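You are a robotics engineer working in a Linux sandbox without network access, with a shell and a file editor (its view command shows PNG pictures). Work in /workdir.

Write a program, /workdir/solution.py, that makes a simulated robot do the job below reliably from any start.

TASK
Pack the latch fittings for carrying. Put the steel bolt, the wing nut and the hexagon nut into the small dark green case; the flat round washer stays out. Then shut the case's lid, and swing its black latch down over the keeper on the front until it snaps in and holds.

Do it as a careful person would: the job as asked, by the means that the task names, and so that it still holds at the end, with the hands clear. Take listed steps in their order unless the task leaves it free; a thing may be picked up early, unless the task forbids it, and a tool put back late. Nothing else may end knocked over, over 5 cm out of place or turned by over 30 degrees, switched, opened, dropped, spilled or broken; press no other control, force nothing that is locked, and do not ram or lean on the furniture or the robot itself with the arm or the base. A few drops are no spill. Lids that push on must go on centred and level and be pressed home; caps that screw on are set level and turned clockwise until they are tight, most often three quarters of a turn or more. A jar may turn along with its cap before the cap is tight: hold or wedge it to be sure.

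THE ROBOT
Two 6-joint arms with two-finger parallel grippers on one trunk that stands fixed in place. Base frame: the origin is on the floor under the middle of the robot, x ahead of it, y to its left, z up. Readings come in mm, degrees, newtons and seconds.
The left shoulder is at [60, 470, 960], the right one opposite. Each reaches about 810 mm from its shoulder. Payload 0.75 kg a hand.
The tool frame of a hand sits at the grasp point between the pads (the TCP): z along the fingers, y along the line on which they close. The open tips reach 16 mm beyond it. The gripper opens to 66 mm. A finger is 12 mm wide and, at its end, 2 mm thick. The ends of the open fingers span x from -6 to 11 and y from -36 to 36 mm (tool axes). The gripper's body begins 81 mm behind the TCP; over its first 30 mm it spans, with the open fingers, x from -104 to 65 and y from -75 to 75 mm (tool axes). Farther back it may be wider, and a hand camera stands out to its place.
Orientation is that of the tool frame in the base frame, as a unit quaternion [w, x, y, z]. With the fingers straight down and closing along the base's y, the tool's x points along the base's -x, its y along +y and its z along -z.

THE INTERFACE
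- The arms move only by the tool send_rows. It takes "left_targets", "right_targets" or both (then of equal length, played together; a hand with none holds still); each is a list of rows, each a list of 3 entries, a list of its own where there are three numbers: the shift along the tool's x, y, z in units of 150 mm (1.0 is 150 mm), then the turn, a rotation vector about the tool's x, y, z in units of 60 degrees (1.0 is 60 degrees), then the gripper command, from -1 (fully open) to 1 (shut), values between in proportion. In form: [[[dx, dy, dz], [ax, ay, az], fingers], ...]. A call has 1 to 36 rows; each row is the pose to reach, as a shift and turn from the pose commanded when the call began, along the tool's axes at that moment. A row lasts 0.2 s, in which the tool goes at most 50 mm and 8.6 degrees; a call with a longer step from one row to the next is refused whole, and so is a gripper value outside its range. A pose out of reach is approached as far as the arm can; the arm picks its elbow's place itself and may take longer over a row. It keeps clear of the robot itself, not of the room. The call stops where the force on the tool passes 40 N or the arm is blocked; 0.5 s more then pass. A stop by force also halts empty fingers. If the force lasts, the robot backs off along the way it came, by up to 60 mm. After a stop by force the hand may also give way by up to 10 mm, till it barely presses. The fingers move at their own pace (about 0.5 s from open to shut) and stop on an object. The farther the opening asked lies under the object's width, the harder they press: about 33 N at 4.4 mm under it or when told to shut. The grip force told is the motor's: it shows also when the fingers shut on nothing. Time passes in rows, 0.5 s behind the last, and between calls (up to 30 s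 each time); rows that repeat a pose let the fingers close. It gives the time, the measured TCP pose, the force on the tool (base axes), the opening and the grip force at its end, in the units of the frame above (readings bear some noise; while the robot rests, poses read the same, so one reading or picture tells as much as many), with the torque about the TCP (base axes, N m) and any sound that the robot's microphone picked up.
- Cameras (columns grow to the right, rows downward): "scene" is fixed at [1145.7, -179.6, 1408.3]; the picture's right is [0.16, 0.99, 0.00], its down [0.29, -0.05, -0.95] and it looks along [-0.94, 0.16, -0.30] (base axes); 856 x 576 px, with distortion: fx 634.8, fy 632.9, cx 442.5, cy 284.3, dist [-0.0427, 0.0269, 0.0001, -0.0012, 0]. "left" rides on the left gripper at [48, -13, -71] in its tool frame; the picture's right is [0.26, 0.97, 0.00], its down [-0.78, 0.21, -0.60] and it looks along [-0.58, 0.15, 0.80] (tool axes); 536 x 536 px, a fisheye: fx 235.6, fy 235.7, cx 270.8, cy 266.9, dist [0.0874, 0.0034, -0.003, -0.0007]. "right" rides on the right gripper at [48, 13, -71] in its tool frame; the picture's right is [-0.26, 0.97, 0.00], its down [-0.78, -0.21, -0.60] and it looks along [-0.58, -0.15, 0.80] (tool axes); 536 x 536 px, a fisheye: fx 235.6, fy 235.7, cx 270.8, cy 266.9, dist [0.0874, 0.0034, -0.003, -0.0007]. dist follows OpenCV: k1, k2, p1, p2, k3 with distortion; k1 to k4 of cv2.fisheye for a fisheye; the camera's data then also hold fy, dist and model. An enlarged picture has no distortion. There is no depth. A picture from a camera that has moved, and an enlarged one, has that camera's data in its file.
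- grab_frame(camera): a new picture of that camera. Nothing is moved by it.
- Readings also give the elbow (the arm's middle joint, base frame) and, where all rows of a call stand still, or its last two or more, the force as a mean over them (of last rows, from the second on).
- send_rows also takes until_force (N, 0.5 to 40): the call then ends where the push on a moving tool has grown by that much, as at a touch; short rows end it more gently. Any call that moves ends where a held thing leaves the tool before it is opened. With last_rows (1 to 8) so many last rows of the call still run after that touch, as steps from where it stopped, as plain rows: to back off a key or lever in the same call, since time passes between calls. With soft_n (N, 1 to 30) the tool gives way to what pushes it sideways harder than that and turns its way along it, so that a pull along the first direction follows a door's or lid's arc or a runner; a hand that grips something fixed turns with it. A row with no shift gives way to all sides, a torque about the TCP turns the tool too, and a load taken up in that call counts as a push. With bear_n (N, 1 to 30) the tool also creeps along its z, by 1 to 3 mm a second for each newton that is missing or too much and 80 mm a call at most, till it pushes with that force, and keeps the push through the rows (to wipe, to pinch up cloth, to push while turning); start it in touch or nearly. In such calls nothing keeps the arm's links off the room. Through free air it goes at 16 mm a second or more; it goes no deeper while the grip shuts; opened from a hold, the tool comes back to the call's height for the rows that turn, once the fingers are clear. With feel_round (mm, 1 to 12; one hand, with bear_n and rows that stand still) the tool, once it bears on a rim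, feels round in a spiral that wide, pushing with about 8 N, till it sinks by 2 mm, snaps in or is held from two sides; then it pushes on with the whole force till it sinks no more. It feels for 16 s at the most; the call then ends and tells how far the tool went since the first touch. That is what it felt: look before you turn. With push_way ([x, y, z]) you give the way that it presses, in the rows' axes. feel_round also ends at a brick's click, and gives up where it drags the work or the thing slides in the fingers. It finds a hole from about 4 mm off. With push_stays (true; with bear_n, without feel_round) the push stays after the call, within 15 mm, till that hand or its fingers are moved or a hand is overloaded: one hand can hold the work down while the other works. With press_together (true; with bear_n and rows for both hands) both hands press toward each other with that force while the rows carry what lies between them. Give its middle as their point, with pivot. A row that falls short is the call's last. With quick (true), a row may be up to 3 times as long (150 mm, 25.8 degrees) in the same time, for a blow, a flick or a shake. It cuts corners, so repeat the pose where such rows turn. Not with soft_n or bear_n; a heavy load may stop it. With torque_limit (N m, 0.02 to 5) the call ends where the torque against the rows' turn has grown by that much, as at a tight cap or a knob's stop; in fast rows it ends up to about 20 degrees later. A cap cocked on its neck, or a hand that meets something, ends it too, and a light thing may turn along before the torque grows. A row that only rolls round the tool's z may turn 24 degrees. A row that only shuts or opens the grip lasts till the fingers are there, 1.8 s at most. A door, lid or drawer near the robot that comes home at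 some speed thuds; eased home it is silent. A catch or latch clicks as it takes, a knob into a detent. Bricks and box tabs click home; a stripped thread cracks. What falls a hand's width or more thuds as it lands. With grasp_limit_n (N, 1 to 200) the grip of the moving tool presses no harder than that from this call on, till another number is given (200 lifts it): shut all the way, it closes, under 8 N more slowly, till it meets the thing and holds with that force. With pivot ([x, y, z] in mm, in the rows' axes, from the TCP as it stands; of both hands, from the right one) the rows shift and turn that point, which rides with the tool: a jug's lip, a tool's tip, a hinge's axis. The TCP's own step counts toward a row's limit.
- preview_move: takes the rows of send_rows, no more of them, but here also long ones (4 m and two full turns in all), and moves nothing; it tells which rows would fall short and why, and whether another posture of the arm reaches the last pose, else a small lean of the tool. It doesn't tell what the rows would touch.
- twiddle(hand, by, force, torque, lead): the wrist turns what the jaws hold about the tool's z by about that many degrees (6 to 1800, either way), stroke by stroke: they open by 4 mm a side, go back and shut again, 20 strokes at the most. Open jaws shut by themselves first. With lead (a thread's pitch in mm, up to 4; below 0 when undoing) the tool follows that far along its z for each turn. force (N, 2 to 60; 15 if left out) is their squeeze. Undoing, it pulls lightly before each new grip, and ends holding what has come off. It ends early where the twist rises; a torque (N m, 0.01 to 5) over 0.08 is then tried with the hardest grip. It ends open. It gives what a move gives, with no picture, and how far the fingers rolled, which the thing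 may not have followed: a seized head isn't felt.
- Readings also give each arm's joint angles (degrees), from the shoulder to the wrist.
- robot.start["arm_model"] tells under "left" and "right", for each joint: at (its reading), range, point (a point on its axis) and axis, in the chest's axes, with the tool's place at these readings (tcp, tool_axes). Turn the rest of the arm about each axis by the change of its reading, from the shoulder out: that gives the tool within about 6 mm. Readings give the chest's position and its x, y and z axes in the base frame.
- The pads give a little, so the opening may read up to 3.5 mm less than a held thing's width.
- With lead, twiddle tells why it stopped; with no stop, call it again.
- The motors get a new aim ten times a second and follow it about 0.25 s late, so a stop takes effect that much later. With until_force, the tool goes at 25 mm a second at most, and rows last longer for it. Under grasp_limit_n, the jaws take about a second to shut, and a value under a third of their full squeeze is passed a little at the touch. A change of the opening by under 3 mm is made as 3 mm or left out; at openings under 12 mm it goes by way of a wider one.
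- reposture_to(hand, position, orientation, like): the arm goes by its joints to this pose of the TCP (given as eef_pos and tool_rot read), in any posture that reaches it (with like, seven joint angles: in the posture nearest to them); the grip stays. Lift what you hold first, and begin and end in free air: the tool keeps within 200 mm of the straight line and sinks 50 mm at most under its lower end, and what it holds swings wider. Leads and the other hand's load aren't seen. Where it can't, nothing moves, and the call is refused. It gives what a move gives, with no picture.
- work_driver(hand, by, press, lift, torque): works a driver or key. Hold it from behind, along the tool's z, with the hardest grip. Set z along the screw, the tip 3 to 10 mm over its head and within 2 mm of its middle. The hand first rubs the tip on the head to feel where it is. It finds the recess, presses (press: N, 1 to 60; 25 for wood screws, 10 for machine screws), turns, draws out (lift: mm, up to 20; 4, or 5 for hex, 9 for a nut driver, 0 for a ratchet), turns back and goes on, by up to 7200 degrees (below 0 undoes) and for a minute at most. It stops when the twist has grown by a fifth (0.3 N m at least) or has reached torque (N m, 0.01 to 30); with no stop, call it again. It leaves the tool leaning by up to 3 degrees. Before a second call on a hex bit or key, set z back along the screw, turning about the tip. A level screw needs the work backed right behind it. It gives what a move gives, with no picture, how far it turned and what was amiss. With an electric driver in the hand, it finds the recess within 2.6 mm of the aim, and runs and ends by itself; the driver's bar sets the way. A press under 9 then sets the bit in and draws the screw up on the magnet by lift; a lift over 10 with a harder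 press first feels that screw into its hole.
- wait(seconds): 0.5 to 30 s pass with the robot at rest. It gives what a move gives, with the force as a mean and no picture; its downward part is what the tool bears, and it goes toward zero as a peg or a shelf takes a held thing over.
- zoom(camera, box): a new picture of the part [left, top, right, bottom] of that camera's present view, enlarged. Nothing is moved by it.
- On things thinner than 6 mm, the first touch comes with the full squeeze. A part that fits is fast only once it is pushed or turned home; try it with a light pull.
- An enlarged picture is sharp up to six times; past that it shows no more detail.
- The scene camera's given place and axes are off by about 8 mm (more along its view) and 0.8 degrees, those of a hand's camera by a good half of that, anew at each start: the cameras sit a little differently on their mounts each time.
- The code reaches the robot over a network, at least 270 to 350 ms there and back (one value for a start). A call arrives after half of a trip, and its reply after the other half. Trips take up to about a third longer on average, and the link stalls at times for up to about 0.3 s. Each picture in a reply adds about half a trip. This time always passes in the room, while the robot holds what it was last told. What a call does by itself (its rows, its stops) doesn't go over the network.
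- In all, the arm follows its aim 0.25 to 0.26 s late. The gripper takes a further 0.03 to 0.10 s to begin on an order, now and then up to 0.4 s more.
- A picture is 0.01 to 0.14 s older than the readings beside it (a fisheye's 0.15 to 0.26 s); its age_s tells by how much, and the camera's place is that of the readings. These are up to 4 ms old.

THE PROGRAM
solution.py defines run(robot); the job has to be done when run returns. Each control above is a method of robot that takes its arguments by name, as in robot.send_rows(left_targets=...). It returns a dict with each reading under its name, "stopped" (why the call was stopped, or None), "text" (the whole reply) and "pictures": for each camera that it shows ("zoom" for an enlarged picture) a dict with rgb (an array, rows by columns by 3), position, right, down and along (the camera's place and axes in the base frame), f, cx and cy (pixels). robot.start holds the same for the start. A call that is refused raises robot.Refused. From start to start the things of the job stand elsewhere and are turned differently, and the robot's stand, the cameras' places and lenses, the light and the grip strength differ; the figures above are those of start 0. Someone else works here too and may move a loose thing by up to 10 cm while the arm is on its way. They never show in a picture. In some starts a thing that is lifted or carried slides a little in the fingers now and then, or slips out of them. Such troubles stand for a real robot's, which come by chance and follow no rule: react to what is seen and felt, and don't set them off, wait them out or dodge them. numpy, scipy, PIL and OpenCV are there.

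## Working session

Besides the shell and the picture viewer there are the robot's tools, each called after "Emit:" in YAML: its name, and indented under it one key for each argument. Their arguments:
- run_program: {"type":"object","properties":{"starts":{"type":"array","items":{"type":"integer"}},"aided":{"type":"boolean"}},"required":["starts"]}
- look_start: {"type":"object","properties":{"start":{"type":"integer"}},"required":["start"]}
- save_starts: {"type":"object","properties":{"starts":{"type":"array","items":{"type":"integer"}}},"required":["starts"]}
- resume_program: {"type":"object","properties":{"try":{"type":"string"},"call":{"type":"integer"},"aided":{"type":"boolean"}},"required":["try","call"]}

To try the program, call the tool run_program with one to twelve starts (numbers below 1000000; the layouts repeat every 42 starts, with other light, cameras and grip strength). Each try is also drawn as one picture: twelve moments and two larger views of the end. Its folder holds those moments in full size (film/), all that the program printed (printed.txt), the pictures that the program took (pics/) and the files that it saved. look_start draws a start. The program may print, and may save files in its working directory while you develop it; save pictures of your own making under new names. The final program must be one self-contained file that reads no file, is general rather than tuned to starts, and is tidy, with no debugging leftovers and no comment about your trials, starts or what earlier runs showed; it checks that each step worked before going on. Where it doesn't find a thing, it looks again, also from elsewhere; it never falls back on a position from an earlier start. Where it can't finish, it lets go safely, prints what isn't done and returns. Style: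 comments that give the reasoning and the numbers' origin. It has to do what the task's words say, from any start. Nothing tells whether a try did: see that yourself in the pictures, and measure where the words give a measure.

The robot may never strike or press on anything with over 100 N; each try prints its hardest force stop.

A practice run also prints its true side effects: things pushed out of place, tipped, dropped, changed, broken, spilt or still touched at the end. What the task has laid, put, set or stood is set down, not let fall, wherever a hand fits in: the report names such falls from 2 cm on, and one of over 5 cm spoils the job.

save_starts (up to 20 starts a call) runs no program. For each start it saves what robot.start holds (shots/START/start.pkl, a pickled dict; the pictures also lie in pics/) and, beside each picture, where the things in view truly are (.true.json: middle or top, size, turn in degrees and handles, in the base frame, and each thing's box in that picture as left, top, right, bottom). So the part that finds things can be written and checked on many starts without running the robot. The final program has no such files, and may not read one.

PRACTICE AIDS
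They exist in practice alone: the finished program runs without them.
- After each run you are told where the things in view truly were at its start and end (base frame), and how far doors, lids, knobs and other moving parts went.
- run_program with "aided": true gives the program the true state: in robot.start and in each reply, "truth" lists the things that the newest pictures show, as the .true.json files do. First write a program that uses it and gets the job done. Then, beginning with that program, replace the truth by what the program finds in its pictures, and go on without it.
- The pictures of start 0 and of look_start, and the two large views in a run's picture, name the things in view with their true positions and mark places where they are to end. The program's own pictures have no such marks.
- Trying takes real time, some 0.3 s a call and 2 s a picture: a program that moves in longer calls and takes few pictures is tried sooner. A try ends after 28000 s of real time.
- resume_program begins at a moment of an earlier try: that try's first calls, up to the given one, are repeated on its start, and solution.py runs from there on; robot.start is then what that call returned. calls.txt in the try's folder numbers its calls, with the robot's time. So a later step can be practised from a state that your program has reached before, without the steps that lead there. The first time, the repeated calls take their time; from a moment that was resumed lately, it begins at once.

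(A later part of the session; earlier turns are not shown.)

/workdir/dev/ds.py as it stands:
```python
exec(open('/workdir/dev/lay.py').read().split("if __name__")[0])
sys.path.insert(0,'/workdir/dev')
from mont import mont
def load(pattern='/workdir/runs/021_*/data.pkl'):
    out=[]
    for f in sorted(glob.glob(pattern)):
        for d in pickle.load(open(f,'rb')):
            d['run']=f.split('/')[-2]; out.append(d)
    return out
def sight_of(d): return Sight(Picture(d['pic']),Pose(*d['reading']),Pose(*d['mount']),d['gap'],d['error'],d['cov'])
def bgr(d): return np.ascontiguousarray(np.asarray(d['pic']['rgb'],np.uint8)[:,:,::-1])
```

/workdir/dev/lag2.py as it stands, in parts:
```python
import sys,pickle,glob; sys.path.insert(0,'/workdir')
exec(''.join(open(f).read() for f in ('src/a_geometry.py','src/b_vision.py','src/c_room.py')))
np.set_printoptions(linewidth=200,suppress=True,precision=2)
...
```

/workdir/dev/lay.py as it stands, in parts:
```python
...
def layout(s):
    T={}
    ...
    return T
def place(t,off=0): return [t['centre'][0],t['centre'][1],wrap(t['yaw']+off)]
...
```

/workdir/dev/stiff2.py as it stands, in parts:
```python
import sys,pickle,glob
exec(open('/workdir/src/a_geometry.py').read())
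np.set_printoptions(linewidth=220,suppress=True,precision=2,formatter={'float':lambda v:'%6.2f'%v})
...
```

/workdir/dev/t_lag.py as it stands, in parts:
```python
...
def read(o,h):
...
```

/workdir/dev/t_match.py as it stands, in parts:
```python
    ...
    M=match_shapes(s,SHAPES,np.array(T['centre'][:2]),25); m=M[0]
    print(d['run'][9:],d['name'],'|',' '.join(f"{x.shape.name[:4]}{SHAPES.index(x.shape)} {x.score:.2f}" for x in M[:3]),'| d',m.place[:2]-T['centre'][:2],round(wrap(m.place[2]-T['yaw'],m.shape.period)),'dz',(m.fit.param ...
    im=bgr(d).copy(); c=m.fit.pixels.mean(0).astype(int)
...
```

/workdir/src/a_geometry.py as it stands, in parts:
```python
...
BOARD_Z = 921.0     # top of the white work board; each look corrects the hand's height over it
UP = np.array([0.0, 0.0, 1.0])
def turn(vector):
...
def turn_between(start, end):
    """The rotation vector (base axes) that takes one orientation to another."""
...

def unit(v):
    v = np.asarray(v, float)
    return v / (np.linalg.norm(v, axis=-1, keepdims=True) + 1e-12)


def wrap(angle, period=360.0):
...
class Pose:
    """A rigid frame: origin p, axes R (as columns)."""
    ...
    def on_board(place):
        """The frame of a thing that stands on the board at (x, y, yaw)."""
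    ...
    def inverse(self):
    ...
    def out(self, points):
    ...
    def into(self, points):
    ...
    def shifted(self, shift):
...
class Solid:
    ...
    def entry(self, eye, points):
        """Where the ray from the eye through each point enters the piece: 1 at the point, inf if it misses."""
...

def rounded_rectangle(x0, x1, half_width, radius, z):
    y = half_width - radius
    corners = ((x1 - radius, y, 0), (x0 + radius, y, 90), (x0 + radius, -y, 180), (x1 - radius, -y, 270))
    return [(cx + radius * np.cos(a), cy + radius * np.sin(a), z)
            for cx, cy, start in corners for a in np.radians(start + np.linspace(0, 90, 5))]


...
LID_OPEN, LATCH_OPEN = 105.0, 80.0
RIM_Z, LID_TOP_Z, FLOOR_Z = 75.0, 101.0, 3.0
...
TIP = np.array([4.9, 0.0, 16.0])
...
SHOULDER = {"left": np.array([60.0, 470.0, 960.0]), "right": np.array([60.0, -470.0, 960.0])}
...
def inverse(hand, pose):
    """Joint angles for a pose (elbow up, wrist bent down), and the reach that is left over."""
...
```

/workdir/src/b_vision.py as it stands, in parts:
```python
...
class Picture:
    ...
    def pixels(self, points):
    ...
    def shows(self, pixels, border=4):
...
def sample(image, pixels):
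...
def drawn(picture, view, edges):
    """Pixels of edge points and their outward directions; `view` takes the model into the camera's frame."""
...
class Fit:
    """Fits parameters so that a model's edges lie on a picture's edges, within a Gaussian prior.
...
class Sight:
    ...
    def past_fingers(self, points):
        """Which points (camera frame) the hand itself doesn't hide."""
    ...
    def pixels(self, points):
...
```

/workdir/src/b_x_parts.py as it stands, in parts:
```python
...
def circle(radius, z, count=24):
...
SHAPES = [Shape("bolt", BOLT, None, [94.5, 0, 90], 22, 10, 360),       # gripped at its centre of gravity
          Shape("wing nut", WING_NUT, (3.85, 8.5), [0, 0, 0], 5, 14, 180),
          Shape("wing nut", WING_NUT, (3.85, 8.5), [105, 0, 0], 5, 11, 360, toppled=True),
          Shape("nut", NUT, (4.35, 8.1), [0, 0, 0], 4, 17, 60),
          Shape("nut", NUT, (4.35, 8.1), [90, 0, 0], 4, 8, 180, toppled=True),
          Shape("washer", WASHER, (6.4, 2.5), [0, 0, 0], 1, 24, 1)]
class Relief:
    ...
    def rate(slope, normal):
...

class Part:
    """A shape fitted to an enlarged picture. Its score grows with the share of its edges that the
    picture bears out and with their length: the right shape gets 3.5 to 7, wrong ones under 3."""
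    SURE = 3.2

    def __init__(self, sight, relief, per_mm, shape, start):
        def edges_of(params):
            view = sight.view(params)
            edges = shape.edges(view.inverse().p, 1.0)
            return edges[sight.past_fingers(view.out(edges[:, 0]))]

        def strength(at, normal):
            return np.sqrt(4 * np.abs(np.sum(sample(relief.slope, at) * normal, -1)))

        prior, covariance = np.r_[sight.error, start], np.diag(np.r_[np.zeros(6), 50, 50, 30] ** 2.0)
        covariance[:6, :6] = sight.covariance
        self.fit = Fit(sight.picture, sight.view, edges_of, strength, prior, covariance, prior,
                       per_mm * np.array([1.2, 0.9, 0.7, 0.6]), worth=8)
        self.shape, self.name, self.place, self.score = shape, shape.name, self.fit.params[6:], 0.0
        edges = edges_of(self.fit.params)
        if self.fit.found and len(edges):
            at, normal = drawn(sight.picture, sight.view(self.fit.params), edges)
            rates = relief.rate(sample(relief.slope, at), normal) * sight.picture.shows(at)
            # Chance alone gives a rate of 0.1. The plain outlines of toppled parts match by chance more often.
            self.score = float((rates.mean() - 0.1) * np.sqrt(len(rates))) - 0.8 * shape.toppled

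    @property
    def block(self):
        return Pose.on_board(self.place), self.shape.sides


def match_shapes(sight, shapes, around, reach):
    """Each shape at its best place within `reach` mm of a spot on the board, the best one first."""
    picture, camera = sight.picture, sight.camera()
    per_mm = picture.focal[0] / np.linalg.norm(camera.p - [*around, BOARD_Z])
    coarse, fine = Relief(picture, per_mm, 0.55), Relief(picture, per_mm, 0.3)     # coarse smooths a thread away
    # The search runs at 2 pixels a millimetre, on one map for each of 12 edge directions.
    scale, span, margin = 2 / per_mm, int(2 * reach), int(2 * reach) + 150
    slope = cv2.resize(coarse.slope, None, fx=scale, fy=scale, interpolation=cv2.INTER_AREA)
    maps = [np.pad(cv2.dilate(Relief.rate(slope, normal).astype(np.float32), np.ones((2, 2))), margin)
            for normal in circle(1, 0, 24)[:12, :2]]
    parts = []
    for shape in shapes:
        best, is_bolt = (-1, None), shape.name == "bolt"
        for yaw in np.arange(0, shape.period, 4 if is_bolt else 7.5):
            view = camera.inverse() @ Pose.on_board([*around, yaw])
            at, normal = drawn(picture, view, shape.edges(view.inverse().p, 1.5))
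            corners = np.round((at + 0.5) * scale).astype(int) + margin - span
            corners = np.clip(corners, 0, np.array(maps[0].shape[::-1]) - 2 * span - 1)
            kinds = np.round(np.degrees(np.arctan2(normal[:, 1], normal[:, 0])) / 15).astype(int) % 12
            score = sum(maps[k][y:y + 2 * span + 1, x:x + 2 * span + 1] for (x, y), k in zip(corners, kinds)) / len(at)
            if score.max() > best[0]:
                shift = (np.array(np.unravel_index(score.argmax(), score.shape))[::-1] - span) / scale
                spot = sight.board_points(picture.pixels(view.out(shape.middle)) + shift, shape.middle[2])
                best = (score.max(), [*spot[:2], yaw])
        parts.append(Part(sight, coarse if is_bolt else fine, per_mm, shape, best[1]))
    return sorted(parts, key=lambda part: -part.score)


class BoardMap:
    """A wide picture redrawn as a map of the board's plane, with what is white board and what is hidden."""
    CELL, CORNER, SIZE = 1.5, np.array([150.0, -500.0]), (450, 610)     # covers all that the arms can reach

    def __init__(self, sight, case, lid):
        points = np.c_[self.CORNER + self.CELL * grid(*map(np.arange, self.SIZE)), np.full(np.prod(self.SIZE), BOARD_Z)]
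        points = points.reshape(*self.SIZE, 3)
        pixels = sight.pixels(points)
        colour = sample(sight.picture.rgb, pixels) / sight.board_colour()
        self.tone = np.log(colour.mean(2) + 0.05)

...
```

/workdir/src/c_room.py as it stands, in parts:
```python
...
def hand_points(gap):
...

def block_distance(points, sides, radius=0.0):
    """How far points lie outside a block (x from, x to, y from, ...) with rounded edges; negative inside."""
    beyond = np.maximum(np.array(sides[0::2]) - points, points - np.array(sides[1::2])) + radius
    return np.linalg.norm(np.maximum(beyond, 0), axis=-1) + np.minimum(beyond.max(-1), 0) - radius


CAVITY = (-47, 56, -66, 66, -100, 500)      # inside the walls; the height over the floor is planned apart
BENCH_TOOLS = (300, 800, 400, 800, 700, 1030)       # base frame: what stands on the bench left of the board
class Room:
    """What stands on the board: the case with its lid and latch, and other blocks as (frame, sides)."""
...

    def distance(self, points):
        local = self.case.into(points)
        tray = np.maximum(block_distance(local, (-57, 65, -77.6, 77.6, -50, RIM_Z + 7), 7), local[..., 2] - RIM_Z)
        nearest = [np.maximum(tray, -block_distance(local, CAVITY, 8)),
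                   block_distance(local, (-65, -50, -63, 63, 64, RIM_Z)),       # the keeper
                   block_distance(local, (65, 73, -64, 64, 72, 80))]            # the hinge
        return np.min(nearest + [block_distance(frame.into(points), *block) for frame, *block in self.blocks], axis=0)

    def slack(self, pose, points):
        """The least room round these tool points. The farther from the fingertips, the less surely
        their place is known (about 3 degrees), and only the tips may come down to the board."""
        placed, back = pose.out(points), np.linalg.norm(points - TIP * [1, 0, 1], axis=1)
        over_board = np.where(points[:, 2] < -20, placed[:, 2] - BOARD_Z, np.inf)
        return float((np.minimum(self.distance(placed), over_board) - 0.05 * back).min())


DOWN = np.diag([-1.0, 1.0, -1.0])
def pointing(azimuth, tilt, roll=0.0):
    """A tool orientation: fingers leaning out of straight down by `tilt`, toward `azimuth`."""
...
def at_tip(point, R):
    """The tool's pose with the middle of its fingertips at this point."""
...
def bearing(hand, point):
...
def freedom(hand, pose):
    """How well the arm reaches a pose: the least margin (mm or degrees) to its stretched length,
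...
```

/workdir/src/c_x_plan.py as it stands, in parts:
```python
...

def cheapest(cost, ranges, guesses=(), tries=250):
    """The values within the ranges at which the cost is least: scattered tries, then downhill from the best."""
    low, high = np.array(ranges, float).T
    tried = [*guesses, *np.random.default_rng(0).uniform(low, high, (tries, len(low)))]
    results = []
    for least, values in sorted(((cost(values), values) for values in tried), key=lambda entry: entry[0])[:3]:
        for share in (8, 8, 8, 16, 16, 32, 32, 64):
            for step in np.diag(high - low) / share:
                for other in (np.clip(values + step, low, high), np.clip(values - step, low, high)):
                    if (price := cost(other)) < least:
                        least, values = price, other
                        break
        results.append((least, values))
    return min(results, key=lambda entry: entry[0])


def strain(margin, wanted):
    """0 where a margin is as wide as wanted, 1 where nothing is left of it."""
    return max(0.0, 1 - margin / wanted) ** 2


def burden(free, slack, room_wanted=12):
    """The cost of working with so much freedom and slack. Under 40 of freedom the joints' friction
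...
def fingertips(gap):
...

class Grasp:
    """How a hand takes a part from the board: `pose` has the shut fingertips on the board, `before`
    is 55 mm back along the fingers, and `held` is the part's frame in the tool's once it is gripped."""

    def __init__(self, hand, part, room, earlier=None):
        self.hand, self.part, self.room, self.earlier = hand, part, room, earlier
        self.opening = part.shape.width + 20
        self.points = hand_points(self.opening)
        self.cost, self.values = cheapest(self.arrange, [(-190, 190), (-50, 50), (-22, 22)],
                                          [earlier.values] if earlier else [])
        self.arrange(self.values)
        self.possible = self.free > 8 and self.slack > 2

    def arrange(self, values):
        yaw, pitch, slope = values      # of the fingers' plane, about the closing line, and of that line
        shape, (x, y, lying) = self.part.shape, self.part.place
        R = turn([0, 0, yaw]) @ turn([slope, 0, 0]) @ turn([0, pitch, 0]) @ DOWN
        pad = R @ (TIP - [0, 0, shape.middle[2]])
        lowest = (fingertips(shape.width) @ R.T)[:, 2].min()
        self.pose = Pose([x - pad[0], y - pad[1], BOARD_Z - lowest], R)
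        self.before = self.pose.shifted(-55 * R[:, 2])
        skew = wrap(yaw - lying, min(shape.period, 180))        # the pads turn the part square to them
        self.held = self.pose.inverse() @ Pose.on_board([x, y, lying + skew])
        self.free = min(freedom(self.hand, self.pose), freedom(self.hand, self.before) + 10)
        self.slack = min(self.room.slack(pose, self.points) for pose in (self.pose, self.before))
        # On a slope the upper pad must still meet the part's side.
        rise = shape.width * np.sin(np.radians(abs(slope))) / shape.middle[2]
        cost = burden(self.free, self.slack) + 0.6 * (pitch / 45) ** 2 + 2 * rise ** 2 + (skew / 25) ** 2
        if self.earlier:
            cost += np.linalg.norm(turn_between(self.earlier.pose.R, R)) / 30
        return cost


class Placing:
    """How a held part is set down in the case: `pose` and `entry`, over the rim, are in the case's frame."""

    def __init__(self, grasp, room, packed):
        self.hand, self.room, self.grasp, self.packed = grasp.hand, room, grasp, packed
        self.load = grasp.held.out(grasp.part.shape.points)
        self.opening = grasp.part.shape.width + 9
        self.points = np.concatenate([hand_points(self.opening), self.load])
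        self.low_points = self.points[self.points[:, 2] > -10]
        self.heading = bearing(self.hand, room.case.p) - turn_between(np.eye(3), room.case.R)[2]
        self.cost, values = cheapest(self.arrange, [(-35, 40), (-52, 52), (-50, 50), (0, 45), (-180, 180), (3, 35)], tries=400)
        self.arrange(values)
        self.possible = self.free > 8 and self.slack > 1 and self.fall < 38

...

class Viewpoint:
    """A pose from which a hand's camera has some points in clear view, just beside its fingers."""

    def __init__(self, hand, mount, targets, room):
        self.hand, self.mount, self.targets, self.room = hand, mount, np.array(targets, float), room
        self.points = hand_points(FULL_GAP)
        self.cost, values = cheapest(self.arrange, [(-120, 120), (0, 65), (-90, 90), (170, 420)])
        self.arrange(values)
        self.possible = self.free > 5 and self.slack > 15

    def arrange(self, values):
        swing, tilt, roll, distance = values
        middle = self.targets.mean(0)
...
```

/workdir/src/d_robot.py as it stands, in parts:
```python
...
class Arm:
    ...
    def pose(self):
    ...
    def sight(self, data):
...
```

View /workdir/shots/32/pics/000_scene.png

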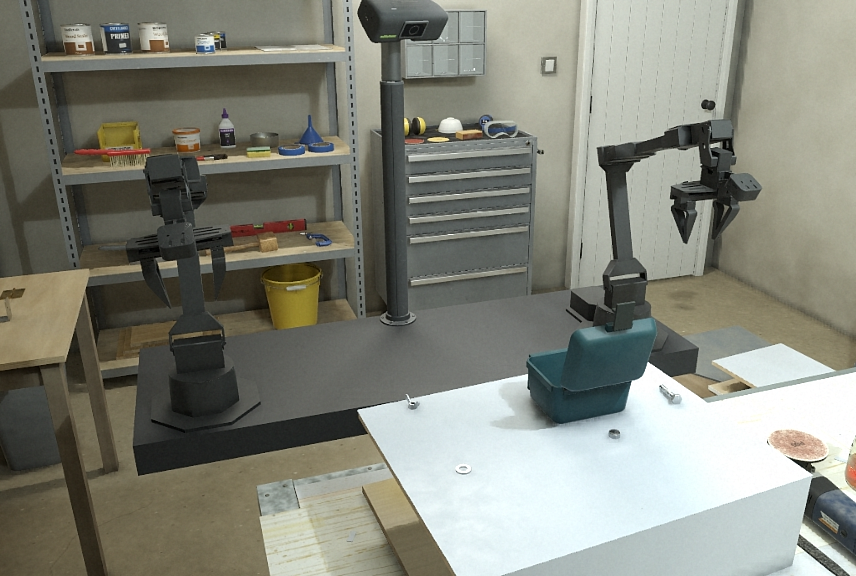

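```bash
cd /workdir && python - <<'E'
s=open('src/b_x_parts.py').read()
i=s.index("class Part:"); j=s.index("def match_shapes")
s=s[:i]+'''class Part:
    """A fitting that rests at a place (x, y, yaw) on the board."""

    def __init__(self, shape, place):
        self.shape, self.name, self.place = shape, shape.name, np.array(place, float)
        self.frame = Pose.on_board(place)
        self.block = (self.frame, shape.sides)


class Match(Part):
    """A shape fitted to an enlarged picture. Its score grows with the share of its edges that the
    picture bears out and with their length: the right shape gets 3.5 to 7, wrong ones under 3."""
    SURE = 3.2

    def __init__(self, sight, relief, per_mm, shape, start):
        def edges_of(params):
            view = sight.view(params)
            edges = shape.edges(view.inverse().p, 1.0)
            return edges[sight.past_fingers(view.out(edges[:, 0]))]

        def strength(at, normal):
            return np.sqrt(4 * np.abs(np.sum(sample(relief.slope, at) * normal, -1)))

        prior, covariance = np.r_[sight.error, start], np.diag(np.r_[np.zeros(6), 50, 50, 30] ** 2.0)
        covariance[:6, :6] = sight.covariance
        self.fit = Fit(sight.picture, sight.view, edges_of, strength, prior, covariance, prior,
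                       per_mm * np.array([1.2, 0.9, 0.7, 0.6]), worth=8)
        super().__init__(shape, self.fit.params[6:])
        self.score, edges, view = 0.0, edges_of(self.fit.params), sight.view(self.fit.params)
        if self.fit.found and len(edges):
            at, normal = drawn(sight.picture, view, edges)
            rates = relief.rate(sample(relief.slope, at), normal) * sight.picture.shows(at)
            # Chance alone gives a rate of 0.1. The plain outlines of toppled parts match by chance more often.
            self.score = float((rates.mean() - 0.1) * np.sqrt(len(rates))) - 0.8 * shape.toppled
            if shape.name == "bolt":        # any rod has two straight edges; the thread tells the bolt
                self.thread = self.ripple(sight.picture, view)
                self.score += 1.0 if self.thread > 0.02 else -3.0

    def ripple(self, picture, view):
        """How strongly the brightness along the shank goes up and down at the thread's pitch of 1.5 mm."""
        eye = self.shape.frame.into(view.inverse().p)
        ring = circle(4.7, 0, 16)
        along = np.arange(12, 51, 0.25)
        lines = ring[ring[:, :2] @ unit(eye[:2]) > 2.5][:, None] + along[:, None] * UP
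        tone = sample(np.log(picture.rgb.mean(2) + 10), picture.pixels(view.out(self.shape.frame.out(lines))))
        waves = (tone * np.exp(2j * np.pi * along / 1.5)).reshape(len(lines), -1, 12)      # two turns at a time
        return float(np.abs((waves[:, 1:] + waves[:, :-1]).mean(2) / 2).mean(1).max())


'''+s[j:]
s=s.replace("parts.append(Part(","matches.append(Match(").replace("    parts = []\n","    matches = []\n").replace("return sorted(parts, key=lambda part: -part.score)","return sorted(matches, key=lambda match: -match.score)")
open('src/b_x_parts.py','w').write(s)
s=open('dev/t_match.py').read()
s=s.replace(",f'{time.time()-t:.1f}s')",",'thr %.3f'%getattr([x for x in M if x.name=='bolt'][0],'thread',0))")
open('dev/t_match.py','w').write(s)
E
(python dev/t_match.py far; python dev/t_match.py near) | awk '{printf "%s %s:%s/%s; ", $1,$2,($2=="wing"?$5:$4),$NF}'
```

```text
10 bolt:bolt0/0.117; 22 bolt:bolt0/0.179; 25 bolt:bolt0/0.121; 3 bolt:bolt0/0.142; 32 bolt:bolt0/0.056; 33 bolt:bolt0/0.215; 8 bolt:bolt0/0.096; 10 nut:nut3/0.005; 22 nut:nut3/0.006; 25 nut:nut3/0.006; 3 nut:nut3/0.002; 32 nut:bolt0/0.004; 33 nut:nut3/0.006; 8 nut:nut3/0.046; 10 washer:wash5/0.010; 22 washer:wash5/0.006; 25 washer:wash5/0.009; 3 washer:wash5/0.001; 32 washer:wash5/0.006; 33 washer:wash5/0.002; 8 washer:wash5/0.003; 10 wing:wing1/0.009; 22 wing:wing1/0.010; 25 wing:wing1/0.009; 3 wing:wing1/0.007; 32 wing:wing1/0.011; 33 wing:wing1/0.007; 8 wing:wing1/0.009; 10 bolt:bolt0/0.141; 22 bolt:bolt0/0.193; 25 bolt:bolt0/0.116; 3 bolt:bolt0/0.144; 32 bolt:bolt0/0.100; 33 bolt:bolt0/0.139; 8 bolt:bolt0/0.099; 10 nut:nut3/0.003; 22 nut:nut3/0.015; 25 nut:nut3/0.009; 3 nut:nut3/0.024; 33 nut:nut3/0.008; 8 nut:nut3/0.040; 10 washer:wash5/0.012; 25 washer:wash5/0.009; 3 washer:wash5/0.014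; 32 washer:wash5/0.002; 33 washer:wash5/0.010; 8 washer:wash5/0.013; 3 wing:wing1/0.010; 32 wing:wing1/0.011; 33 wing:wing1/0.001; 8 wing:wing1/0.010; 
```

```bash
cd /workdir && python - <<'E'
s=open('src/b_x_parts.py').read()
s=s.replace("self.thread > 0.02","self.thread > 0.035")
s=s.replace('''        self.block = (self.frame, shape.sides)
''','''        self.block = (self.frame, shape.sides)

    def covers(self, spot, margin):
        x, y, _ = self.frame.into([spot[0], spot[1], BOARD_Z])
        x0, x1, y0, y1 = self.shape.sides[:4]
        return x0 - margin < x < x1 + margin and y0 - margin < y < y1 + margin
''')
s=s.replace('''

class BoardMap:''','''

def recognise(sight, around, reach):
    """The fittings that an enlarged picture surely shows near a spot."""
    found = []
    for match in match_shapes(sight, SHAPES, around, reach):
        if match.score > Match.SURE and not any(other.name == match.name or other.covers(match.place, 4) for other in found):
            found.append(match)
    return found


class BoardMap:''')
open('src/b_x_parts.py','w').write(s)

s=open('src/c_x_plan.py').read()
i=s.index("class Grasp:"); j=s.index("class Placing:")
s=s[:i]+'''class Grasp:
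    """How a hand takes a part from the board: `pose` has the shut fingertips on the board, `before`
    is 55 mm back along the fingers, and `held` is the part's frame in the tool's once it is gripped."""
    RANGES = [(-190, 190), (-50, 50), (-22, 22)]

    def __init__(self, hand, part, room):
        self.hand, self.part, self.room = hand, part, room
        self.opening = part.shape.width + 20
        self.points = hand_points(self.opening)

    def choose(self, earlier=None):
        """With an earlier grasp, the hand keeps its orientation unless another is clearly better."""
        def cost(values):
            price = self.arrange(values)
            return price + np.linalg.norm(turn_between(earlier.pose.R, self.pose.R)) / 30 if earlier else price

        self.values = cheapest(cost, self.RANGES, [earlier.values] if earlier else [])
        self.cost = self.arrange(self.values)
        self.possible = self.free > 8 and self.slack > 2
        return self

    def arrange(self, values):
        yaw, pitch, slope = values      # of the fingers' plane, about the closing line, and of that line
        shape, (x, y, lying) = self.part.shape, self.part.place
        R = turn([0, 0, yaw]) @ turn([slope, 0, 0]) @ turn([0, pitch, 0]) @ DOWN
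        pad = R @ (TIP - [0, 0, shape.middle[2]])
        lowest = (fingertips(shape.width) @ R.T)[:, 2].min()
        self.pose = Pose([x - pad[0], y - pad[1], BOARD_Z - lowest], R)
        self.before = self.pose.shifted(-55 * R[:, 2])
        skew = wrap(yaw - lying, min(shape.period, 180))        # the pads turn the part square to them
        self.held = self.pose.inverse() @ Pose.on_board([x, y, lying + skew])
        self.free = min(freedom(self.hand, self.pose), freedom(self.hand, self.before) + 10)
        self.slack = min(self.room.slack(pose, self.points) for pose in (self.pose, self.before))
        # On a slope the upper pad must still meet the part's side.
        rise = shape.width * np.sin(np.radians(abs(slope))) / shape.middle[2]
        return burden(self.free, self.slack) + 0.6 * (pitch / 45) ** 2 + 2 * rise ** 2 + (skew / 25) ** 2


def stretch_cost(hand, case):
    """About what Placing costs a hand, which depends on little but the case's distance from its shoulder."""
    return (max(0.0, np.linalg.norm((case.p - SHOULDER[hand])[:2]) - 545) / 38) ** 2


'''+s[j:]
s=s.replace('''    return min(results, key=lambda entry: entry[0])
''','''    return min(results, key=lambda entry: entry[0])[1]
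''')
s=s.replace('''        self.cost, values = cheapest(self.arrange, [(-35, 40), (-52, 52), (-50, 50), (0, 45), (-180, 180), (3, 35)], tries=400)
        self.arrange(values)
''','''        ranges = [(-35, 40), (-52, 52), (-50, 50), (0, 45), (-180, 180), (3, 35)]
        self.cost = self.arrange(cheapest(self.arrange, ranges, tries=400))
''')
s=s.replace('''        self.cost, values = cheapest(self.arrange, [(-120, 120), (0, 65), (-90, 90), (170, 420)])
        self.arrange(values)
''','''        self.cost = self.arrange(cheapest(self.arrange, [(-120, 120), (0, 65), (-90, 90), (170, 420)]))
''')
s=s.replace('''class Viewpoint:''','''WALL_OPENING = 32.0


def wall_grip(hand):
    """The pose, in the case's frame, in which a hand pinches the side wall on its own side."""
    return at_tip([-12, 73 * np.sign(SHOULDER[hand][1]), RIM_Z - 14], pointing(0, 28))


class Slide:
    """A place to slide the open case to, so that a hand can both take a part and set it down inside.
    It comes at most 45 mm nearer, or as near as a fitting lies, which keeps it on the board."""

    def __init__(self, grasp, place, parts):
        self.start, self.parts, self.grasp = place, parts, grasp
        self.others = [part.block for part in parts if part is not grasp.part]
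        nearest = min([-45] + [part.place[0] + 20 - place[0] for part in parts])
        values = cheapest(self.arrange, [(nearest, 15), (-150, 150), (-18, 18)] + Grasp.RANGES,
                          [np.r_[0, 0, 0, grasp.values]], tries=500)
        self.cost = self.arrange(values)

    def arrange(self, values):
        self.place = self.start + values[:3]
        case = Pose.on_board(self.place)
        grasp = Grasp(self.grasp.hand, self.grasp.part, Room(case, LID_OPEN, LATCH_OPEN, self.others))
        return (grasp.arrange(values[3:]) + stretch_cost(grasp.hand, case) + slide_cost(self.start, self.place, self.parts)[0]
                + 0.15 * sum(stretch_cost(hand, case) for hand in SHOULDER))


def slide_cost(start, end, parts):
    """What it costs to slide the case between two places past these parts, and the hand that does it."""
    cases = [Pose.on_board(start + share * (end - start)) for share in np.linspace(0, 1, 5)]
    clear = min((block_distance(case.into(part.frame.out(part.shape.points)), (-53, 62, -72, 72, -50, 100), 10).min()
                 for case in cases[1:] for part in parts), default=99)
    free, hand = max((min(freedom(hand, case @ wall_grip(hand)) for case in cases[::4]), hand) for hand in SHOULDER)
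    return burden(free, clear, 18) + np.linalg.norm((end - start) * [1, 1, 2]) / 150, hand


class Viewpoint:''')
open('src/c_x_plan.py','w').write(s)
E
cat > dev/t_plan.py <<'E'
exec(open('/workdir/dev/lay.py').read().split("if __name__")[0])
import time
SH={'bolt':SHAPES[0],'wing nut':SHAPES[1],'nut':SHAPES[3],'washer':SHAPES[5]}
def world(s):
    T=layout(s); T.setdefault('washer',{'centre':[500,-160 if T['small case']['centre'][1]<30 else -110],'yaw':0})
    return np.array(place(T['small case'],90)),{n:Part(SH[n],place(T[n])) for n in SH if n in T}
if __name__=='__main__':
  for s in map(int,sys.argv[1:]):
    at,loose=world(s); packed=[]; out=[]; t=time.time()
    for n in ('bolt','wing nut','nut'):
        p=loose[n]
        for k in range(2):
            case=Pose.on_board(at); room=Room(case,105,80,[q.block for q in loose.values() if q is not p])
            G=sorted([Grasp(h,p,room).choose() for h in ('left','right')],key=lambda g:g.cost+stretch_cost(g.hand,case)); g=G[0]
            c=g.cost+stretch_cost(g.hand,case)
            if k or c<3: break
            sl=min([Slide(x,at,list(loose.values())) for x in G if x.free>0],key=lambda x:x.cost)
            if sl.cost>c: break
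            out.append(f'SLIDE{(sl.place-at).round().astype(int)} {c:.1f}>{sl.cost:.1f}'); at=sl.place
        loose.pop(n); pl=Placing(g,room,packed)
        packed.append((Pose([*pl.rest.out(p.shape.middle)[:2],3],turn([0,0,bearing('left',pl.rest.R[:,0]+SHOULDER['left'])])),p.shape.sides))
        out.append(f"{n[:4]} {g.hand[0]} {g.cost:.1f}{'' if g.possible else ' NO'} > {pl.cost:.1f} f{pl.free:.0f} s{pl.slack:.0f} d{pl.fall:.0f} a{pl.apart:.0f}{'' if pl.possible else ' NO'}")
    print(s,' | '.join(out),flush=True)
E
export OMP_NUM_THREADS=1 OPENBLAS_NUM_THREADS=1; timeout 570 python dev/t_plan.py $(seq 0 20) > /tmp/p1 & timeout 570 python dev/t_plan.py $(seq 21 41) >/tmp/p2; wait; cat /tmp/p1 /tmp/p2
```

```text
0 bolt l 0.0 > 0.1 f41 s7 d5 a99 | wing l 0.2 > 0.7 f40 s7 d14 a5 | nut l 0.0 > 2.2 f47 s8 d18 a-0
1 bolt l 0.0 > 1.1 f30 s6 d15 a99 | SLIDE[-39 -55   8] 12.1>5.0 | wing r 1.5 > 2.2 f21 s6 d14 a2 | nut l 0.0 > 3.2 f30 s6 d23 a2
2 bolt l 0.0 > 0.5 f37 s7 d12 a99 | SLIDE[-45 -65   1] 4.3>1.3 | wing r 0.0 > 0.8 f39 s7 d13 a3 | nut l 0.2 > 2.6 f34 s6 d21 a2
3 SLIDE[-45  85   0] 6.8>1.8 | bolt l 0.1 > 0.5 f35 s7 d10 a99 | SLIDE[-45 -60   0] 5.0>0.7 | wing r 0.0 > 0.9 f35 s6 d8 a1 | nut l 0.2 > 2.6 f36 s7 d20 a0
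4 bolt l 0.0 > 2.3 f25 s5 d18 a99 | wing r 0.0 > 2.7 f29 s6 d20 a2 | nut l 0.2 > 2.9 f27 s6 d20 a1
5 bolt l 0.0 > 2.4 f24 s5 d18 a99 | wing r 0.0 > 2.7 f25 s6 d19 a1 | nut l 0.1 > 3.9 f27 s6 d22 a-1
6 bolt l 0.0 > 0.3 f31 s7 d5 a99 | wing l 2.1 > 0.6 f35 s7 d12 a4 | nut l 0.0 > 2.2 f35 s7 d19 a1
7 bolt l 0.0 > 0.6 f37 s7 d12 a99 | wing r 0.0 > 1.8 f24 s6 d15 a2 | nut l 0.0 > 2.5 f39 s7 d19 a-0
8 bolt l 0.0 > 1.4 f32 s6 d17 a99 | SLIDE[-143  -56    0] 3.6>1.1 | wing r 0.0 > 0.8 f48 s6 d12 a3 | nut l 0.0 > 2.3 f39 s7 d20 a1
9 bolt l 0.0 > 0.1 f46 s7 d5 a99 | wing l 0.7 > 1.0 f54 s6 d15 a6 | nut l 0.0 > 0.7 f43 s6 d13 a4
10 bolt l 0.0 > 1.3 f27 s6 d14 a99 | wing r 0.8 > 0.4 f50 s7 d10 a5 | nut l 0.2 > 1.8 f28 s6 d17 a5
11 bolt l 0.0 > 0.3 f36 s7 d8 a99 | SLIDE[ -45 -100    0] 11.1>2.7 | wing r 1.5 > 1.2 f47 s7 d13 a1 | nut l 0.0 > 3.5 f25 s6 d21 a1
12 SLIDE[-45  49   0] 3.5>0.7 | bolt l 0.0 > 0.2 f37 s7 d7 a99 | wing r 0.2 > 1.7 f37 s6 d17 a2 | nut l 0.5 > 2.8 f39 s9 d21 a0
13 bolt r 0.1 > 0.2 f36 s7 d6 a99 | wing r 0.0 > 0.5 f40 s7 d11 a5 | nut r 0.1 > 2.4 f35 s7 d20 a1
14 bolt l 0.0 > 0.3 f36 s7 d9 a99 | SLIDE[-72 -90  -6] 4.9>1.3 | wing r 0.1 > 0.8 f39 s7 d14 a4 | nut l 0.0 > 2.8 f36 s7 d22 a2
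15 SLIDE[-66  35   0] 4.6>1.0 | bolt l 0.0 > 0.6 f42 s6 d12 a99 | wing r 0.0 > 3.1 f23 s6 d19 a0 | nut l 0.1 > 2.2 f43 s8 d19 a1
16 bolt l 0.0 > 0.6 f37 s7 d12 a99 | wing r 0.0 > 0.7 f32 s7 d12 a5 | nut l 0.1 > 2.2 f35 s11 d19 a1
21 bolt r 1.4 > 2.0 f29 s5 d16 a99 | wing r 0.0 > 3.0 f30 s6 d22 a1 | SLIDE[-45 125   6] 23.2>5.6 | nut l 0.2 > 3.5 f32 s6 d24 a4
22 SLIDE[-45 118   0] 12.7>1.6 | bolt l 0.1 > 0.2 f36 s7 d7 a99 | SLIDE[-34 -52   0] 5.3>2.6 | wing r 2.0 > 0.6 f36 s6 d11 a4 | nut l 0.4 > 1.8 f37 s6 d19 a4
23 bolt l 0.0 > 0.1 f38 s7 d5 a99 | SLIDE[-45 -58   6] 4.7>1.0 | wing r 0.4 > 0.5 f49 s7 d11 a4 | nut l 0.0 > 2.4 f38 s10 d20 a1
24 bolt l 0.0 > 1.1 f29 s6 d13 a99 | SLIDE[-45 -40  -2] 8.9>4.4 | wing r 0.1 > 4.0 f15 s6 d21 a3 | nut l 0.1 > 2.3 f33 s6 d19 a1
25 bolt l 0.0 > 0.7 f34 s6 d13 a99 | wing r 0.5 > 1.4 f48 s6 d14 a2 | nut l 0.0 > 2.6 f39 s7 d19 a-1
26 bolt l 0.0 > 1.8 f27 s6 d17 a99 | SLIDE[-105   57   -5] 8.6>4.9 | wing l 1.8 > 0.2 f43 s8 d7 a7 | nut l 0.3 > 2.0 f52 s7 d19 a1
27 bolt l 0.0 > 0.4 f36 s7 d9 a99 | SLIDE[-43   0   5] 6.9>5.3 | wing r 1.1 > 4.2 f24 s6 d24 a3 | nut l 0.2 > 2.2 f36 s7 d19 a1
28 bolt l 0.0 > 0.3 f38 s7 d9 a99 | SLIDE[-45 -40   3] 6.5>1.8 | wing r 0.2 > 0.9 f29 s6 d12 a4 | nut l 0.0 > 2.5 f39 s7 d20 a0
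29 bolt l 0.0 > 0.3 f34 s7 d8 a99 | SLIDE[-45 -19  12] 6.6>3.1 | wing r 0.2 > 1.7 f25 s6 d14 a3 | nut l 0.0 > 2.2 f36 s7 d19 a1
30 bolt l 0.7 > 0.7 f39 s7 d13 a99 | wing l 1.7 > 0.9 f38 s7 d15 a4 | nut l 0.1 > 1.7 f27 s6 d16 a4
31 bolt l 0.0 > 0.1 f38 s6 d4 a99 | wing r 0.0 > 1.8 f29 s6 d18 a4 | nut l 0.7 > 1.7 f47 s7 d18 a1
32 SLIDE[ -59 -123    0] 3.2>1.1 | bolt l 0.0 > 0.2 f40 s7 d7 a99 | wing r 0.2 > 1.9 f38 s6 d18 a1 | nut l 0.1 > 2.2 f47 s7 d19 a1
33 SLIDE[-44  31  10] 3.2>1.8 | bolt l 0.0 > 0.7 f40 s6 d13 a99 | wing l 0.1 > 1.4 f28 s6 d15 a3 | nut l 0.1 > 2.5 f39 s9 d20 a0
34 SLIDE[-45  34   0] 3.2>1.0 | bolt l 0.0 > 0.5 f37 s8 d11 a99 | SLIDE[-45 -40   1] 3.2>0.5 | wing r 0.0 > 1.2 f43 s7 d17 a5 | nut l 0.1 > 2.8 f43 s8 d21 a0
35 bolt l 0.0 > 0.3 f34 s7 d8 a99 | SLIDE[-45 -71   0] 11.1>5.8 | wing r 4.7 > 0.3 f39 s7 d7 a3 | nut l 0.2 > 2.9 f32 s7 d20 a-0
36 bolt l 0.0 > 2.8 f41 s5 d21 a99 | wing l 0.1 > 3.0 f21 s6 d18 a0 | nut l 0.0 > 3.1 f30 s6 d22 a2
```

```bash
cd /workdir && python - <<'E'
s=open('src/c_room.py').read()
s=s.replace('''    beyond = np.maximum(np.array(sides[0::2]) - points, points - np.array(sides[1::2])) + radius
    return np.linalg.norm(np.maximum(beyond, 0), axis=-1) + np.minimum(beyond.max(-1), 0) - radius
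''','''    beyond = [np.abs(points[..., k] - (low + high) / 2) - ((high - low) / 2 - radius)
              for k, (low, high) in enumerate(zip(sides[0::2], sides[1::2]))]
    outside = np.sqrt(sum(np.maximum(b, 0) ** 2 for b in beyond))
    return outside + np.minimum(np.maximum.reduce(beyond), 0) - radius
''')
s=s.replace("placed, back = pose.out(points), np.linalg.norm(points - TIP * [1, 0, 1], axis=1)","placed, back = pose.out(points), np.sqrt((points - TIP) ** 2 @ np.ones(3))")
open('src/c_room.py','w').write(s)
s=open('src/c_x_plan.py').read()
i=s.index("class Placing:"); j=s.index("WALL_OPENING =")
s=s[:i]+'''class Placing:
    """How a held part is set down in the case: `pose` and `entry`, over the rim, are in the case's
    frame, and so are the parts in `packed`. With `more_to_come` it leaves the middle free."""

    def __init__(self, grasp, room, packed, more_to_come):
        self.hand, self.room, self.grasp, self.packed, self.more_to_come = grasp.hand, room, grasp, packed, more_to_come
        self.load = grasp.held.out(grasp.part.shape.points)
        self.opening = grasp.part.shape.width + 9
        self.points = np.concatenate([hand_points(self.opening), self.load])
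        self.low_points = np.r_[self.load, fingertips(self.opening)]
        self.heading = bearing(self.hand, room.case.p) - yaw_of(room.case.R)
        ranges = [(-35, 40), (-52, 52), (-60, 60), (-20, 45), (-180, 180), (3, 35)]
        self.cost = self.arrange(cheapest(self.arrange, ranges, tries=600))
        self.possible = self.free > 8 and self.slack > 1 and self.fall < 38

    def arrange(self, values):
        x, y, swing, tilt, roll, over_floor = values
        R = pointing(self.heading + swing, tilt, roll)
        self.pose = Pose([*((x, y) - (R @ TIP)[:2]), FLOOR_Z + over_floor - (self.low_points @ R[2]).min()], R)
        way_out = UP - R[:, 2]      # halfway between straight up and back along the fingers
        self.entry = self.pose.shifted(way_out / way_out[2] * (RIM_Z + 20 - FLOOR_Z - over_floor))
        shape, released = self.grasp.part.shape, self.pose @ self.grasp.held
        middle = released.out(shape.middle)
        self.rest, self.fall = Part(shape, [*middle[:2], yaw_of(released.R)]), middle[2] - shape.middle[2] - FLOOR_Z
        pose, entry = self.room.case @ self.pose, self.room.case @ self.entry
        self.free = min(freedom(self.hand, pose), freedom(self.hand, entry) + 22)
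        self.slack = min(self.room.slack(pose.shifted(share * (entry.p - pose.p)), self.points) for share in (0, 0.7))
        # Brushing what is already packed does no harm, but the part should come to lie beside it.
        self.apart = min((part.distance(self.pose.out(self.low_points)).min() for part in self.packed), default=99)
        crowding = strain(self.apart + 6, 10) + 0.5 * self.more_to_come * strain(self.rest.distance(np.zeros(2)) + 8, 22)
        return burden(self.free, self.slack, 7) + crowding + 0.8 * (self.fall / 15) ** 3 + self.fall / 60


'''+s[j:]
s=s.replace("np.linalg.norm((end - start) * [1, 1, 2]) / 150","np.linalg.norm((end - start) * [1, 1, 2]) / 110")
open('src/c_x_plan.py','w').write(s)
s=open('src/b_x_parts.py').read()
i=s.index("    def covers("); j=s.index("class Match(Part)")
s=s[:i]+'''    def distance(self, points):
        """How far points lie beside the part's rectangle, seen from above."""
        return block_distance((points[..., :2] - self.place[:2]) @ self.frame.R[:2, :2], self.shape.sides[:4])


'''+s[j:]
s=s.replace("other.covers(match.place, 4)","other.distance(match.place) < 4")
open('src/b_x_parts.py','w').write(s)
# move block_distance to geometry
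s=open('src/c_room.py').read()
i=s.index("def block_distance"); j=s.index("CAVITY =")
bd=s[i:j]; s=s[:i]+s[j:]; open('src/c_room.py','w').write(s)
s=open('src/a_geometry.py').read()
s=s.replace("def rounded_rectangle",bd+"def rounded_rectangle")
s=s.replace("def unit(v):",'''def yaw_of(R):
    return np.degrees(np.arctan2(R[1, 0], R[0, 0]))


def unit(v):''')
open('src/a_geometry.py','w').write(s)
s=open('dev/t_plan.py').read()
s=s.replace("pl=Placing(g,room,packed)","pl=Placing(g,room,packed,n!='nut')").replace("if k or c<3:","if k or c<4.5:").replace("if sl.cost>c:","if sl.cost>c-1:")
import re
s=re.sub(r"packed.append\(\(Pose.*","packed.append(pl.rest)",s).replace("print(s,' | '.join(out),","print(s,' | '.join(out),round(time.time()-t),")
open('dev/t_plan.py','w').write(s)
E
export OMP_NUM_THREADS=1 OPENBLAS_NUM_THREADS=1; timeout 570 python dev/t_plan.py 0 4 7 13 17 18 19 20 24 > /tmp/p1 & timeout 570 python dev/t_plan.py 27 32 35 36 37 38 39 40 41 >/tmp/p2; wait; cat /tmp/p1 /tmp/p2
```

```text
0 bolt l 0.0 > 0.2 f42 s7 d5 a99 | wing l 0.2 > 0.6 f38 s10 d11 a9 | nut l 0.0 > 1.2 f47 s6 d13 a-2 12
4 bolt l 0.0 > 4.2 f26 s5 d23 a99 | wing r 0.0 > 2.6 f25 s5 d16 a-0 | nut l 0.2 > 4.9 f22 s6 d22 a-7 11
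7 bolt l 0.0 > 2.7 f33 s3 d14 a99 | wing r 0.0 > 2.0 f18 s6 d12 a2 | nut l 0.0 > 2.0 f40 s6 d17 a-3 12
13 bolt r 0.1 > 0.6 f40 s7 d11 a99 | wing r 0.0 > 0.8 f37 s6 d12 a6 | nut r 0.1 > 1.7 f42 s7 d13 a-5 12
17 bolt l 0.0 > 0.1 f43 s7 d4 a99 | SLIDE[-45 -16   8] 5.8>4.0 | wing r 1.0 > 1.8 f32 s6 d17 a4 | nut l 0.0 > 0.2 f41 s7 d8 a7 20
18 bolt l 0.0 > 3.6 f21 s3 d14 a99 | SLIDE[-45 -57   0] 5.4>1.3 | wing r 0.0 > 0.8 f40 s6 d12 a4 | nut l 0.0 > 5.0 f23 s5 d21 a-8 20
19 bolt r 2.3 > 3.6 f67 s5 d23 a99 | wing r 0.0 > 0.8 f33 s6 d12 a14 | SLIDE[-45 103   0] 10.8>1.9 | nut l 0.4 > 1.6 f28 s7 d8 a-6 16
20 bolt l 0.0 > 6.0 f9 s4 d20 a99 | wing r 0.0 > 3.3 f21 s6 d16 a-5 | SLIDE[-45  42   1] 4.7>1.5 | nut l 0.3 > 2.0 f31 s7 d8 a-8 16
24 bolt l 0.0 > 3.5 f20 s3 d14 a99 | SLIDE[-45 -40  -2] 8.9>4.6 | wing r 0.1 > 4.2 f11 s5 d17 a7 | nut l 0.1 > 3.5 f38 s6 d23 a4 21
27 bolt l 0.0 > 1.9 f16 s5 d4 a99 | SLIDE[-43   0   5] 6.9>5.4 | wing r 1.1 > 5.1 f25 s5 d25 a19 | nut l 0.2 > 0.6 f42 s7 d12 a2 16
32 bolt l 3.2 > 0.4 f37 s7 d9 a99 | wing l 3.5 > 0.2 f42 s8 d7 a10 | SLIDE[ -45 -113    0] 30.8>1.5 | nut l 0.1 > 1.5 f37 s7 d7 a-7 13
35 bolt l 0.0 > 1.9 f16 s5 d5 a99 | SLIDE[-45 -71   0] 11.1>6.0 | wing r 4.7 > 0.3 f40 s7 d8 a12 | nut l 0.2 > 2.9 f29 s6 d18 a-5 15
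36 bolt l 0.0 > 3.4 f39 s6 d22 a99 | wing l 0.1 > 3.5 f20 s6 d18 a-2 | nut l 0.0 > 4.0 f23 s6 d19 a-7 12
37 SLIDE[-45  42   0] 4.7>1.1 | bolt l 0.1 > 0.8 f36 s6 d11 a99 | wing r 0.0 > 1.1 f33 s6 d13 a-1 | nut l 0.3 > 3.3 f30 s6 d16 a-9 18
38 bolt l 0.0 > 1.2 f32 s6 d14 a99 | SLIDE[-133  -90    0] 5.5>1.5 | wing r 0.0 > 0.3 f35 s6 d7 a7 | nut l 0.0 > 2.8 f34 s6 d20 a-2 21
39 bolt r 0.3 > 0.9 f44 s7 d14 a99 | wing r 0.0 > 0.2 f37 s7 d5 a9 | SLIDE[-45  70   0] 5.6>0.8 | nut l 0.0 > 1.4 f35 s7 d11 a-5 17
40 bolt l 0.0 > 1.1 f31 s7 d13 a99 | SLIDE[-45 -69   0] 6.5>1.3 | wing r 0.0 > 1.1 f39 s7 d12 a-2 | nut l 0.1 > 5.1 f24 s6 d22 a-8 16
41 bolt l 0.0 > 6.0 f13 s5 d23 a99 | wing r 0.8 > 0.5 f42 s7 d8 a-1 | nut r 1.0 > 0.9 f53 s7 d14 a2 12
```

```bash
cd /workdir && python - <<'E'
s=open('src/c_x_plan.py').read()
s=s.replace('''        self.heading = bearing(self.hand, room.case.p) - yaw_of(room.case.R)
        ranges = [(-35, 40), (-52, 52), (-60, 60), (-20, 45), (-180, 180), (3, 35)]
        self.cost = self.arrange(cheapest(self.arrange, ranges, tries=600))
''','''        ranges = [(-25, 30), (-40, 40), (-30, 30), (-30, 30), (-190, 190), (3, 35)]
        upright = [np.array([4.0, 0, 0, 0, yaw, 8]) for yaw in (0, 90, -90, 180)]
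        self.cost = self.arrange(cheapest(self.arrange, ranges, upright, tries=400))
''')
s=s.replace('''        x, y, swing, tilt, roll, over_floor = values
        R = pointing(self.heading + swing, tilt, roll)
        self.pose = Pose([*((x, y) - (R @ TIP)[:2]), FLOOR_Z + over_floor - (self.low_points @ R[2]).min()], R)
''','''        x, y, lean_x, lean_y, yaw, over_floor = values      # x, y: of the fingers' roots, where room is scarcest
        R = turn([lean_x, lean_y, 0]) @ turn([0, 0, yaw]) @ DOWN
        self.pose = Pose([*((x, y) + 50 * R[:2, 2]), FLOOR_Z + over_floor - (self.low_points @ R[2]).min()], R)
''')
i=s.index("def cheapest"); j=s.index("def strain")
s=s[:i]+'''def cheapest(cost, ranges, guesses=(), tries=250):
    """The values within the ranges at which the cost is least: scattered tries, then downhill from the best."""
    low, high = np.array(ranges, float).T
    random = np.random.default_rng(0)
    tried = [(cost(values), values) for values in [*guesses, *random.uniform(low, high, (tries, len(low)))]]
    # Each round keeps the better half and scatters round each of them less widely.
    for kept, spread in ((8, 0.1), (4, 0.06), (2, 0.03), (1, 0.015)):
        tried = sorted(tried, key=lambda entry: entry[0])[:kept]
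        for i in list(range(kept)) * (80 * len(low) // kept):
            step = random.normal(0, spread, len(low)) * (random.random(len(low)) < 0.6) * (high - low)
            values = np.clip(tried[i][1] + step, low, high)
            if (price := cost(values)) < tried[i][0]:
                tried[i] = (price, values)
    return tried[0][1]


'''+s[j:]
open('src/c_x_plan.py','w').write(s)
E
export OMP_NUM_THREADS=1 OPENBLAS_NUM_THREADS=1; timeout 570 python dev/t_plan.py 0 4 7 13 17 18 19 20 24 > /tmp/p1 & timeout 570 python dev/t_plan.py 27 32 35 36 37 38 39 40 41 >/tmp/p2; wait; cat /tmp/p1 /tmp/p2
```

```text
0 bolt l 0.0 > 0.1 f48 s7 d4 a99 | wing l 0.1 > 0.3 f37 s7 d7 a10 | nut l 0.0 > 0.9 f41 s7 d6 a-5 31
4 bolt l 0.0 > 2.2 f25 s5 d15 a99 | wing r 0.0 > 2.3 f22 s5 d15 a2 | nut l 0.0 > 3.8 f23 s6 d17 a-8 28
7 bolt l 0.0 > 0.6 f32 s6 d9 a99 | wing r 0.0 > 1.8 f23 s6 d14 a7 | nut l 0.0 > 2.1 f33 s6 d13 a-7 33
13 bolt r 0.1 > 0.2 f36 s7 d5 a99 | wing r 0.0 > 0.3 f32 s7 d5 a9 | nut r 0.1 > 0.9 f40 s7 d13 a-0 25
17 bolt l 0.0 > 0.5 f35 s7 d9 a99 | SLIDE[-45 -27  18] 5.8>2.9 | wing r 0.7 > 1.4 f27 s6 d14 a2 | nut l 0.0 > 0.1 f46 s7 d4 a3 48
18 bolt l 0.0 > 1.5 f29 s6 d14 a99 | SLIDE[-45 -59   0] 5.4>1.3 | wing r 0.0 > 0.3 f36 s6 d8 a5 | nut l 0.0 > 4.7 f16 s5 d17 a-8 47
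19 bolt r 2.2 > 2.0 f45 s6 d19 a99 | wing r 0.0 > 0.2 f38 s7 d6 a12 | SLIDE[-45 101  -1] 10.8>1.8 | nut l 0.3 > 1.1 f39 s7 d12 a-3 38
20 bolt l 0.0 > 4.5 f13 s5 d19 a99 | wing r 0.0 > 1.8 f25 s6 d15 a2 | SLIDE[-45  41 -11] 4.5>1.4 | nut l 0.2 > 1.9 f36 s7 d11 a-7 41
24 bolt l 0.0 > 1.1 f32 s6 d13 a99 | SLIDE[-45 -79 -13] 8.1>3.0 | wing r 1.0 > 1.4 f25 s6 d12 a3 | nut l 0.0 > 4.9 f19 s5 d20 a-7 50
27 bolt l 0.0 > 0.4 f36 s7 d8 a99 | SLIDE[-45 -14   0] 6.8>4.2 | wing r 1.0 > 2.6 f22 s5 d16 a4 | nut l 0.0 > 1.4 f33 s7 d10 a-6 37
32 bolt l 1.6 > 0.3 f42 s7 d9 a99 | wing l 3.3 > 0.2 f39 s7 d7 a15 | SLIDE[ -45 -112    0] 20.9>1.5 | nut l 0.1 > 0.8 f42 s6 d12 a1 43
35 bolt l 0.0 > 0.4 f35 s7 d8 a99 | SLIDE[-45 -70  -4] 10.9>5.7 | wing r 4.6 > 0.2 f37 s7 d7 a11 | nut l 0.2 > 2.0 f26 s6 d16 a-1 43
36 bolt l 0.0 > 1.7 f30 s6 d16 a99 | wing l 0.1 > 3.1 f19 s6 d18 a3 | nut l 0.0 > 3.1 f24 s6 d15 a-8 28
37 SLIDE[-45  52  -8] 4.7>1.0 | bolt l 0.0 > 0.4 f35 s7 d7 a99 | wing r 0.0 > 1.7 f28 s6 d15 a2 | nut l 0.3 > 1.1 f29 s6 d12 a1 41
38 bolt l 0.0 > 0.8 f32 s6 d11 a99 | SLIDE[-132  -90    0] 5.4>1.5 | wing r 0.0 > 0.2 f36 s7 d6 a10 | nut l 0.0 > 1.3 f35 s6 d15 a0 52
39 bolt r 0.2 > 0.5 f35 s7 d9 a99 | wing r 0.0 > 0.2 f38 s7 d5 a11 | SLIDE[-45  71  -1] 5.6>0.8 | nut l 0.0 > 0.9 f34 s6 d11 a-1 44
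40 bolt l 0.0 > 0.9 f32 s6 d12 a99 | SLIDE[-45 -70   0] 6.5>1.3 | wing r 0.0 > 0.3 f36 s7 d8 a7 | nut l 0.1 > 4.2 f19 s6 d18 a-7 42
41 bolt l 0.0 > 4.8 f11 s5 d19 a99 | wing r 0.8 > 0.1 f40 s7 d6 a3 | nut r 0.9 > 0.8 f48 s7 d12 a1 25
```

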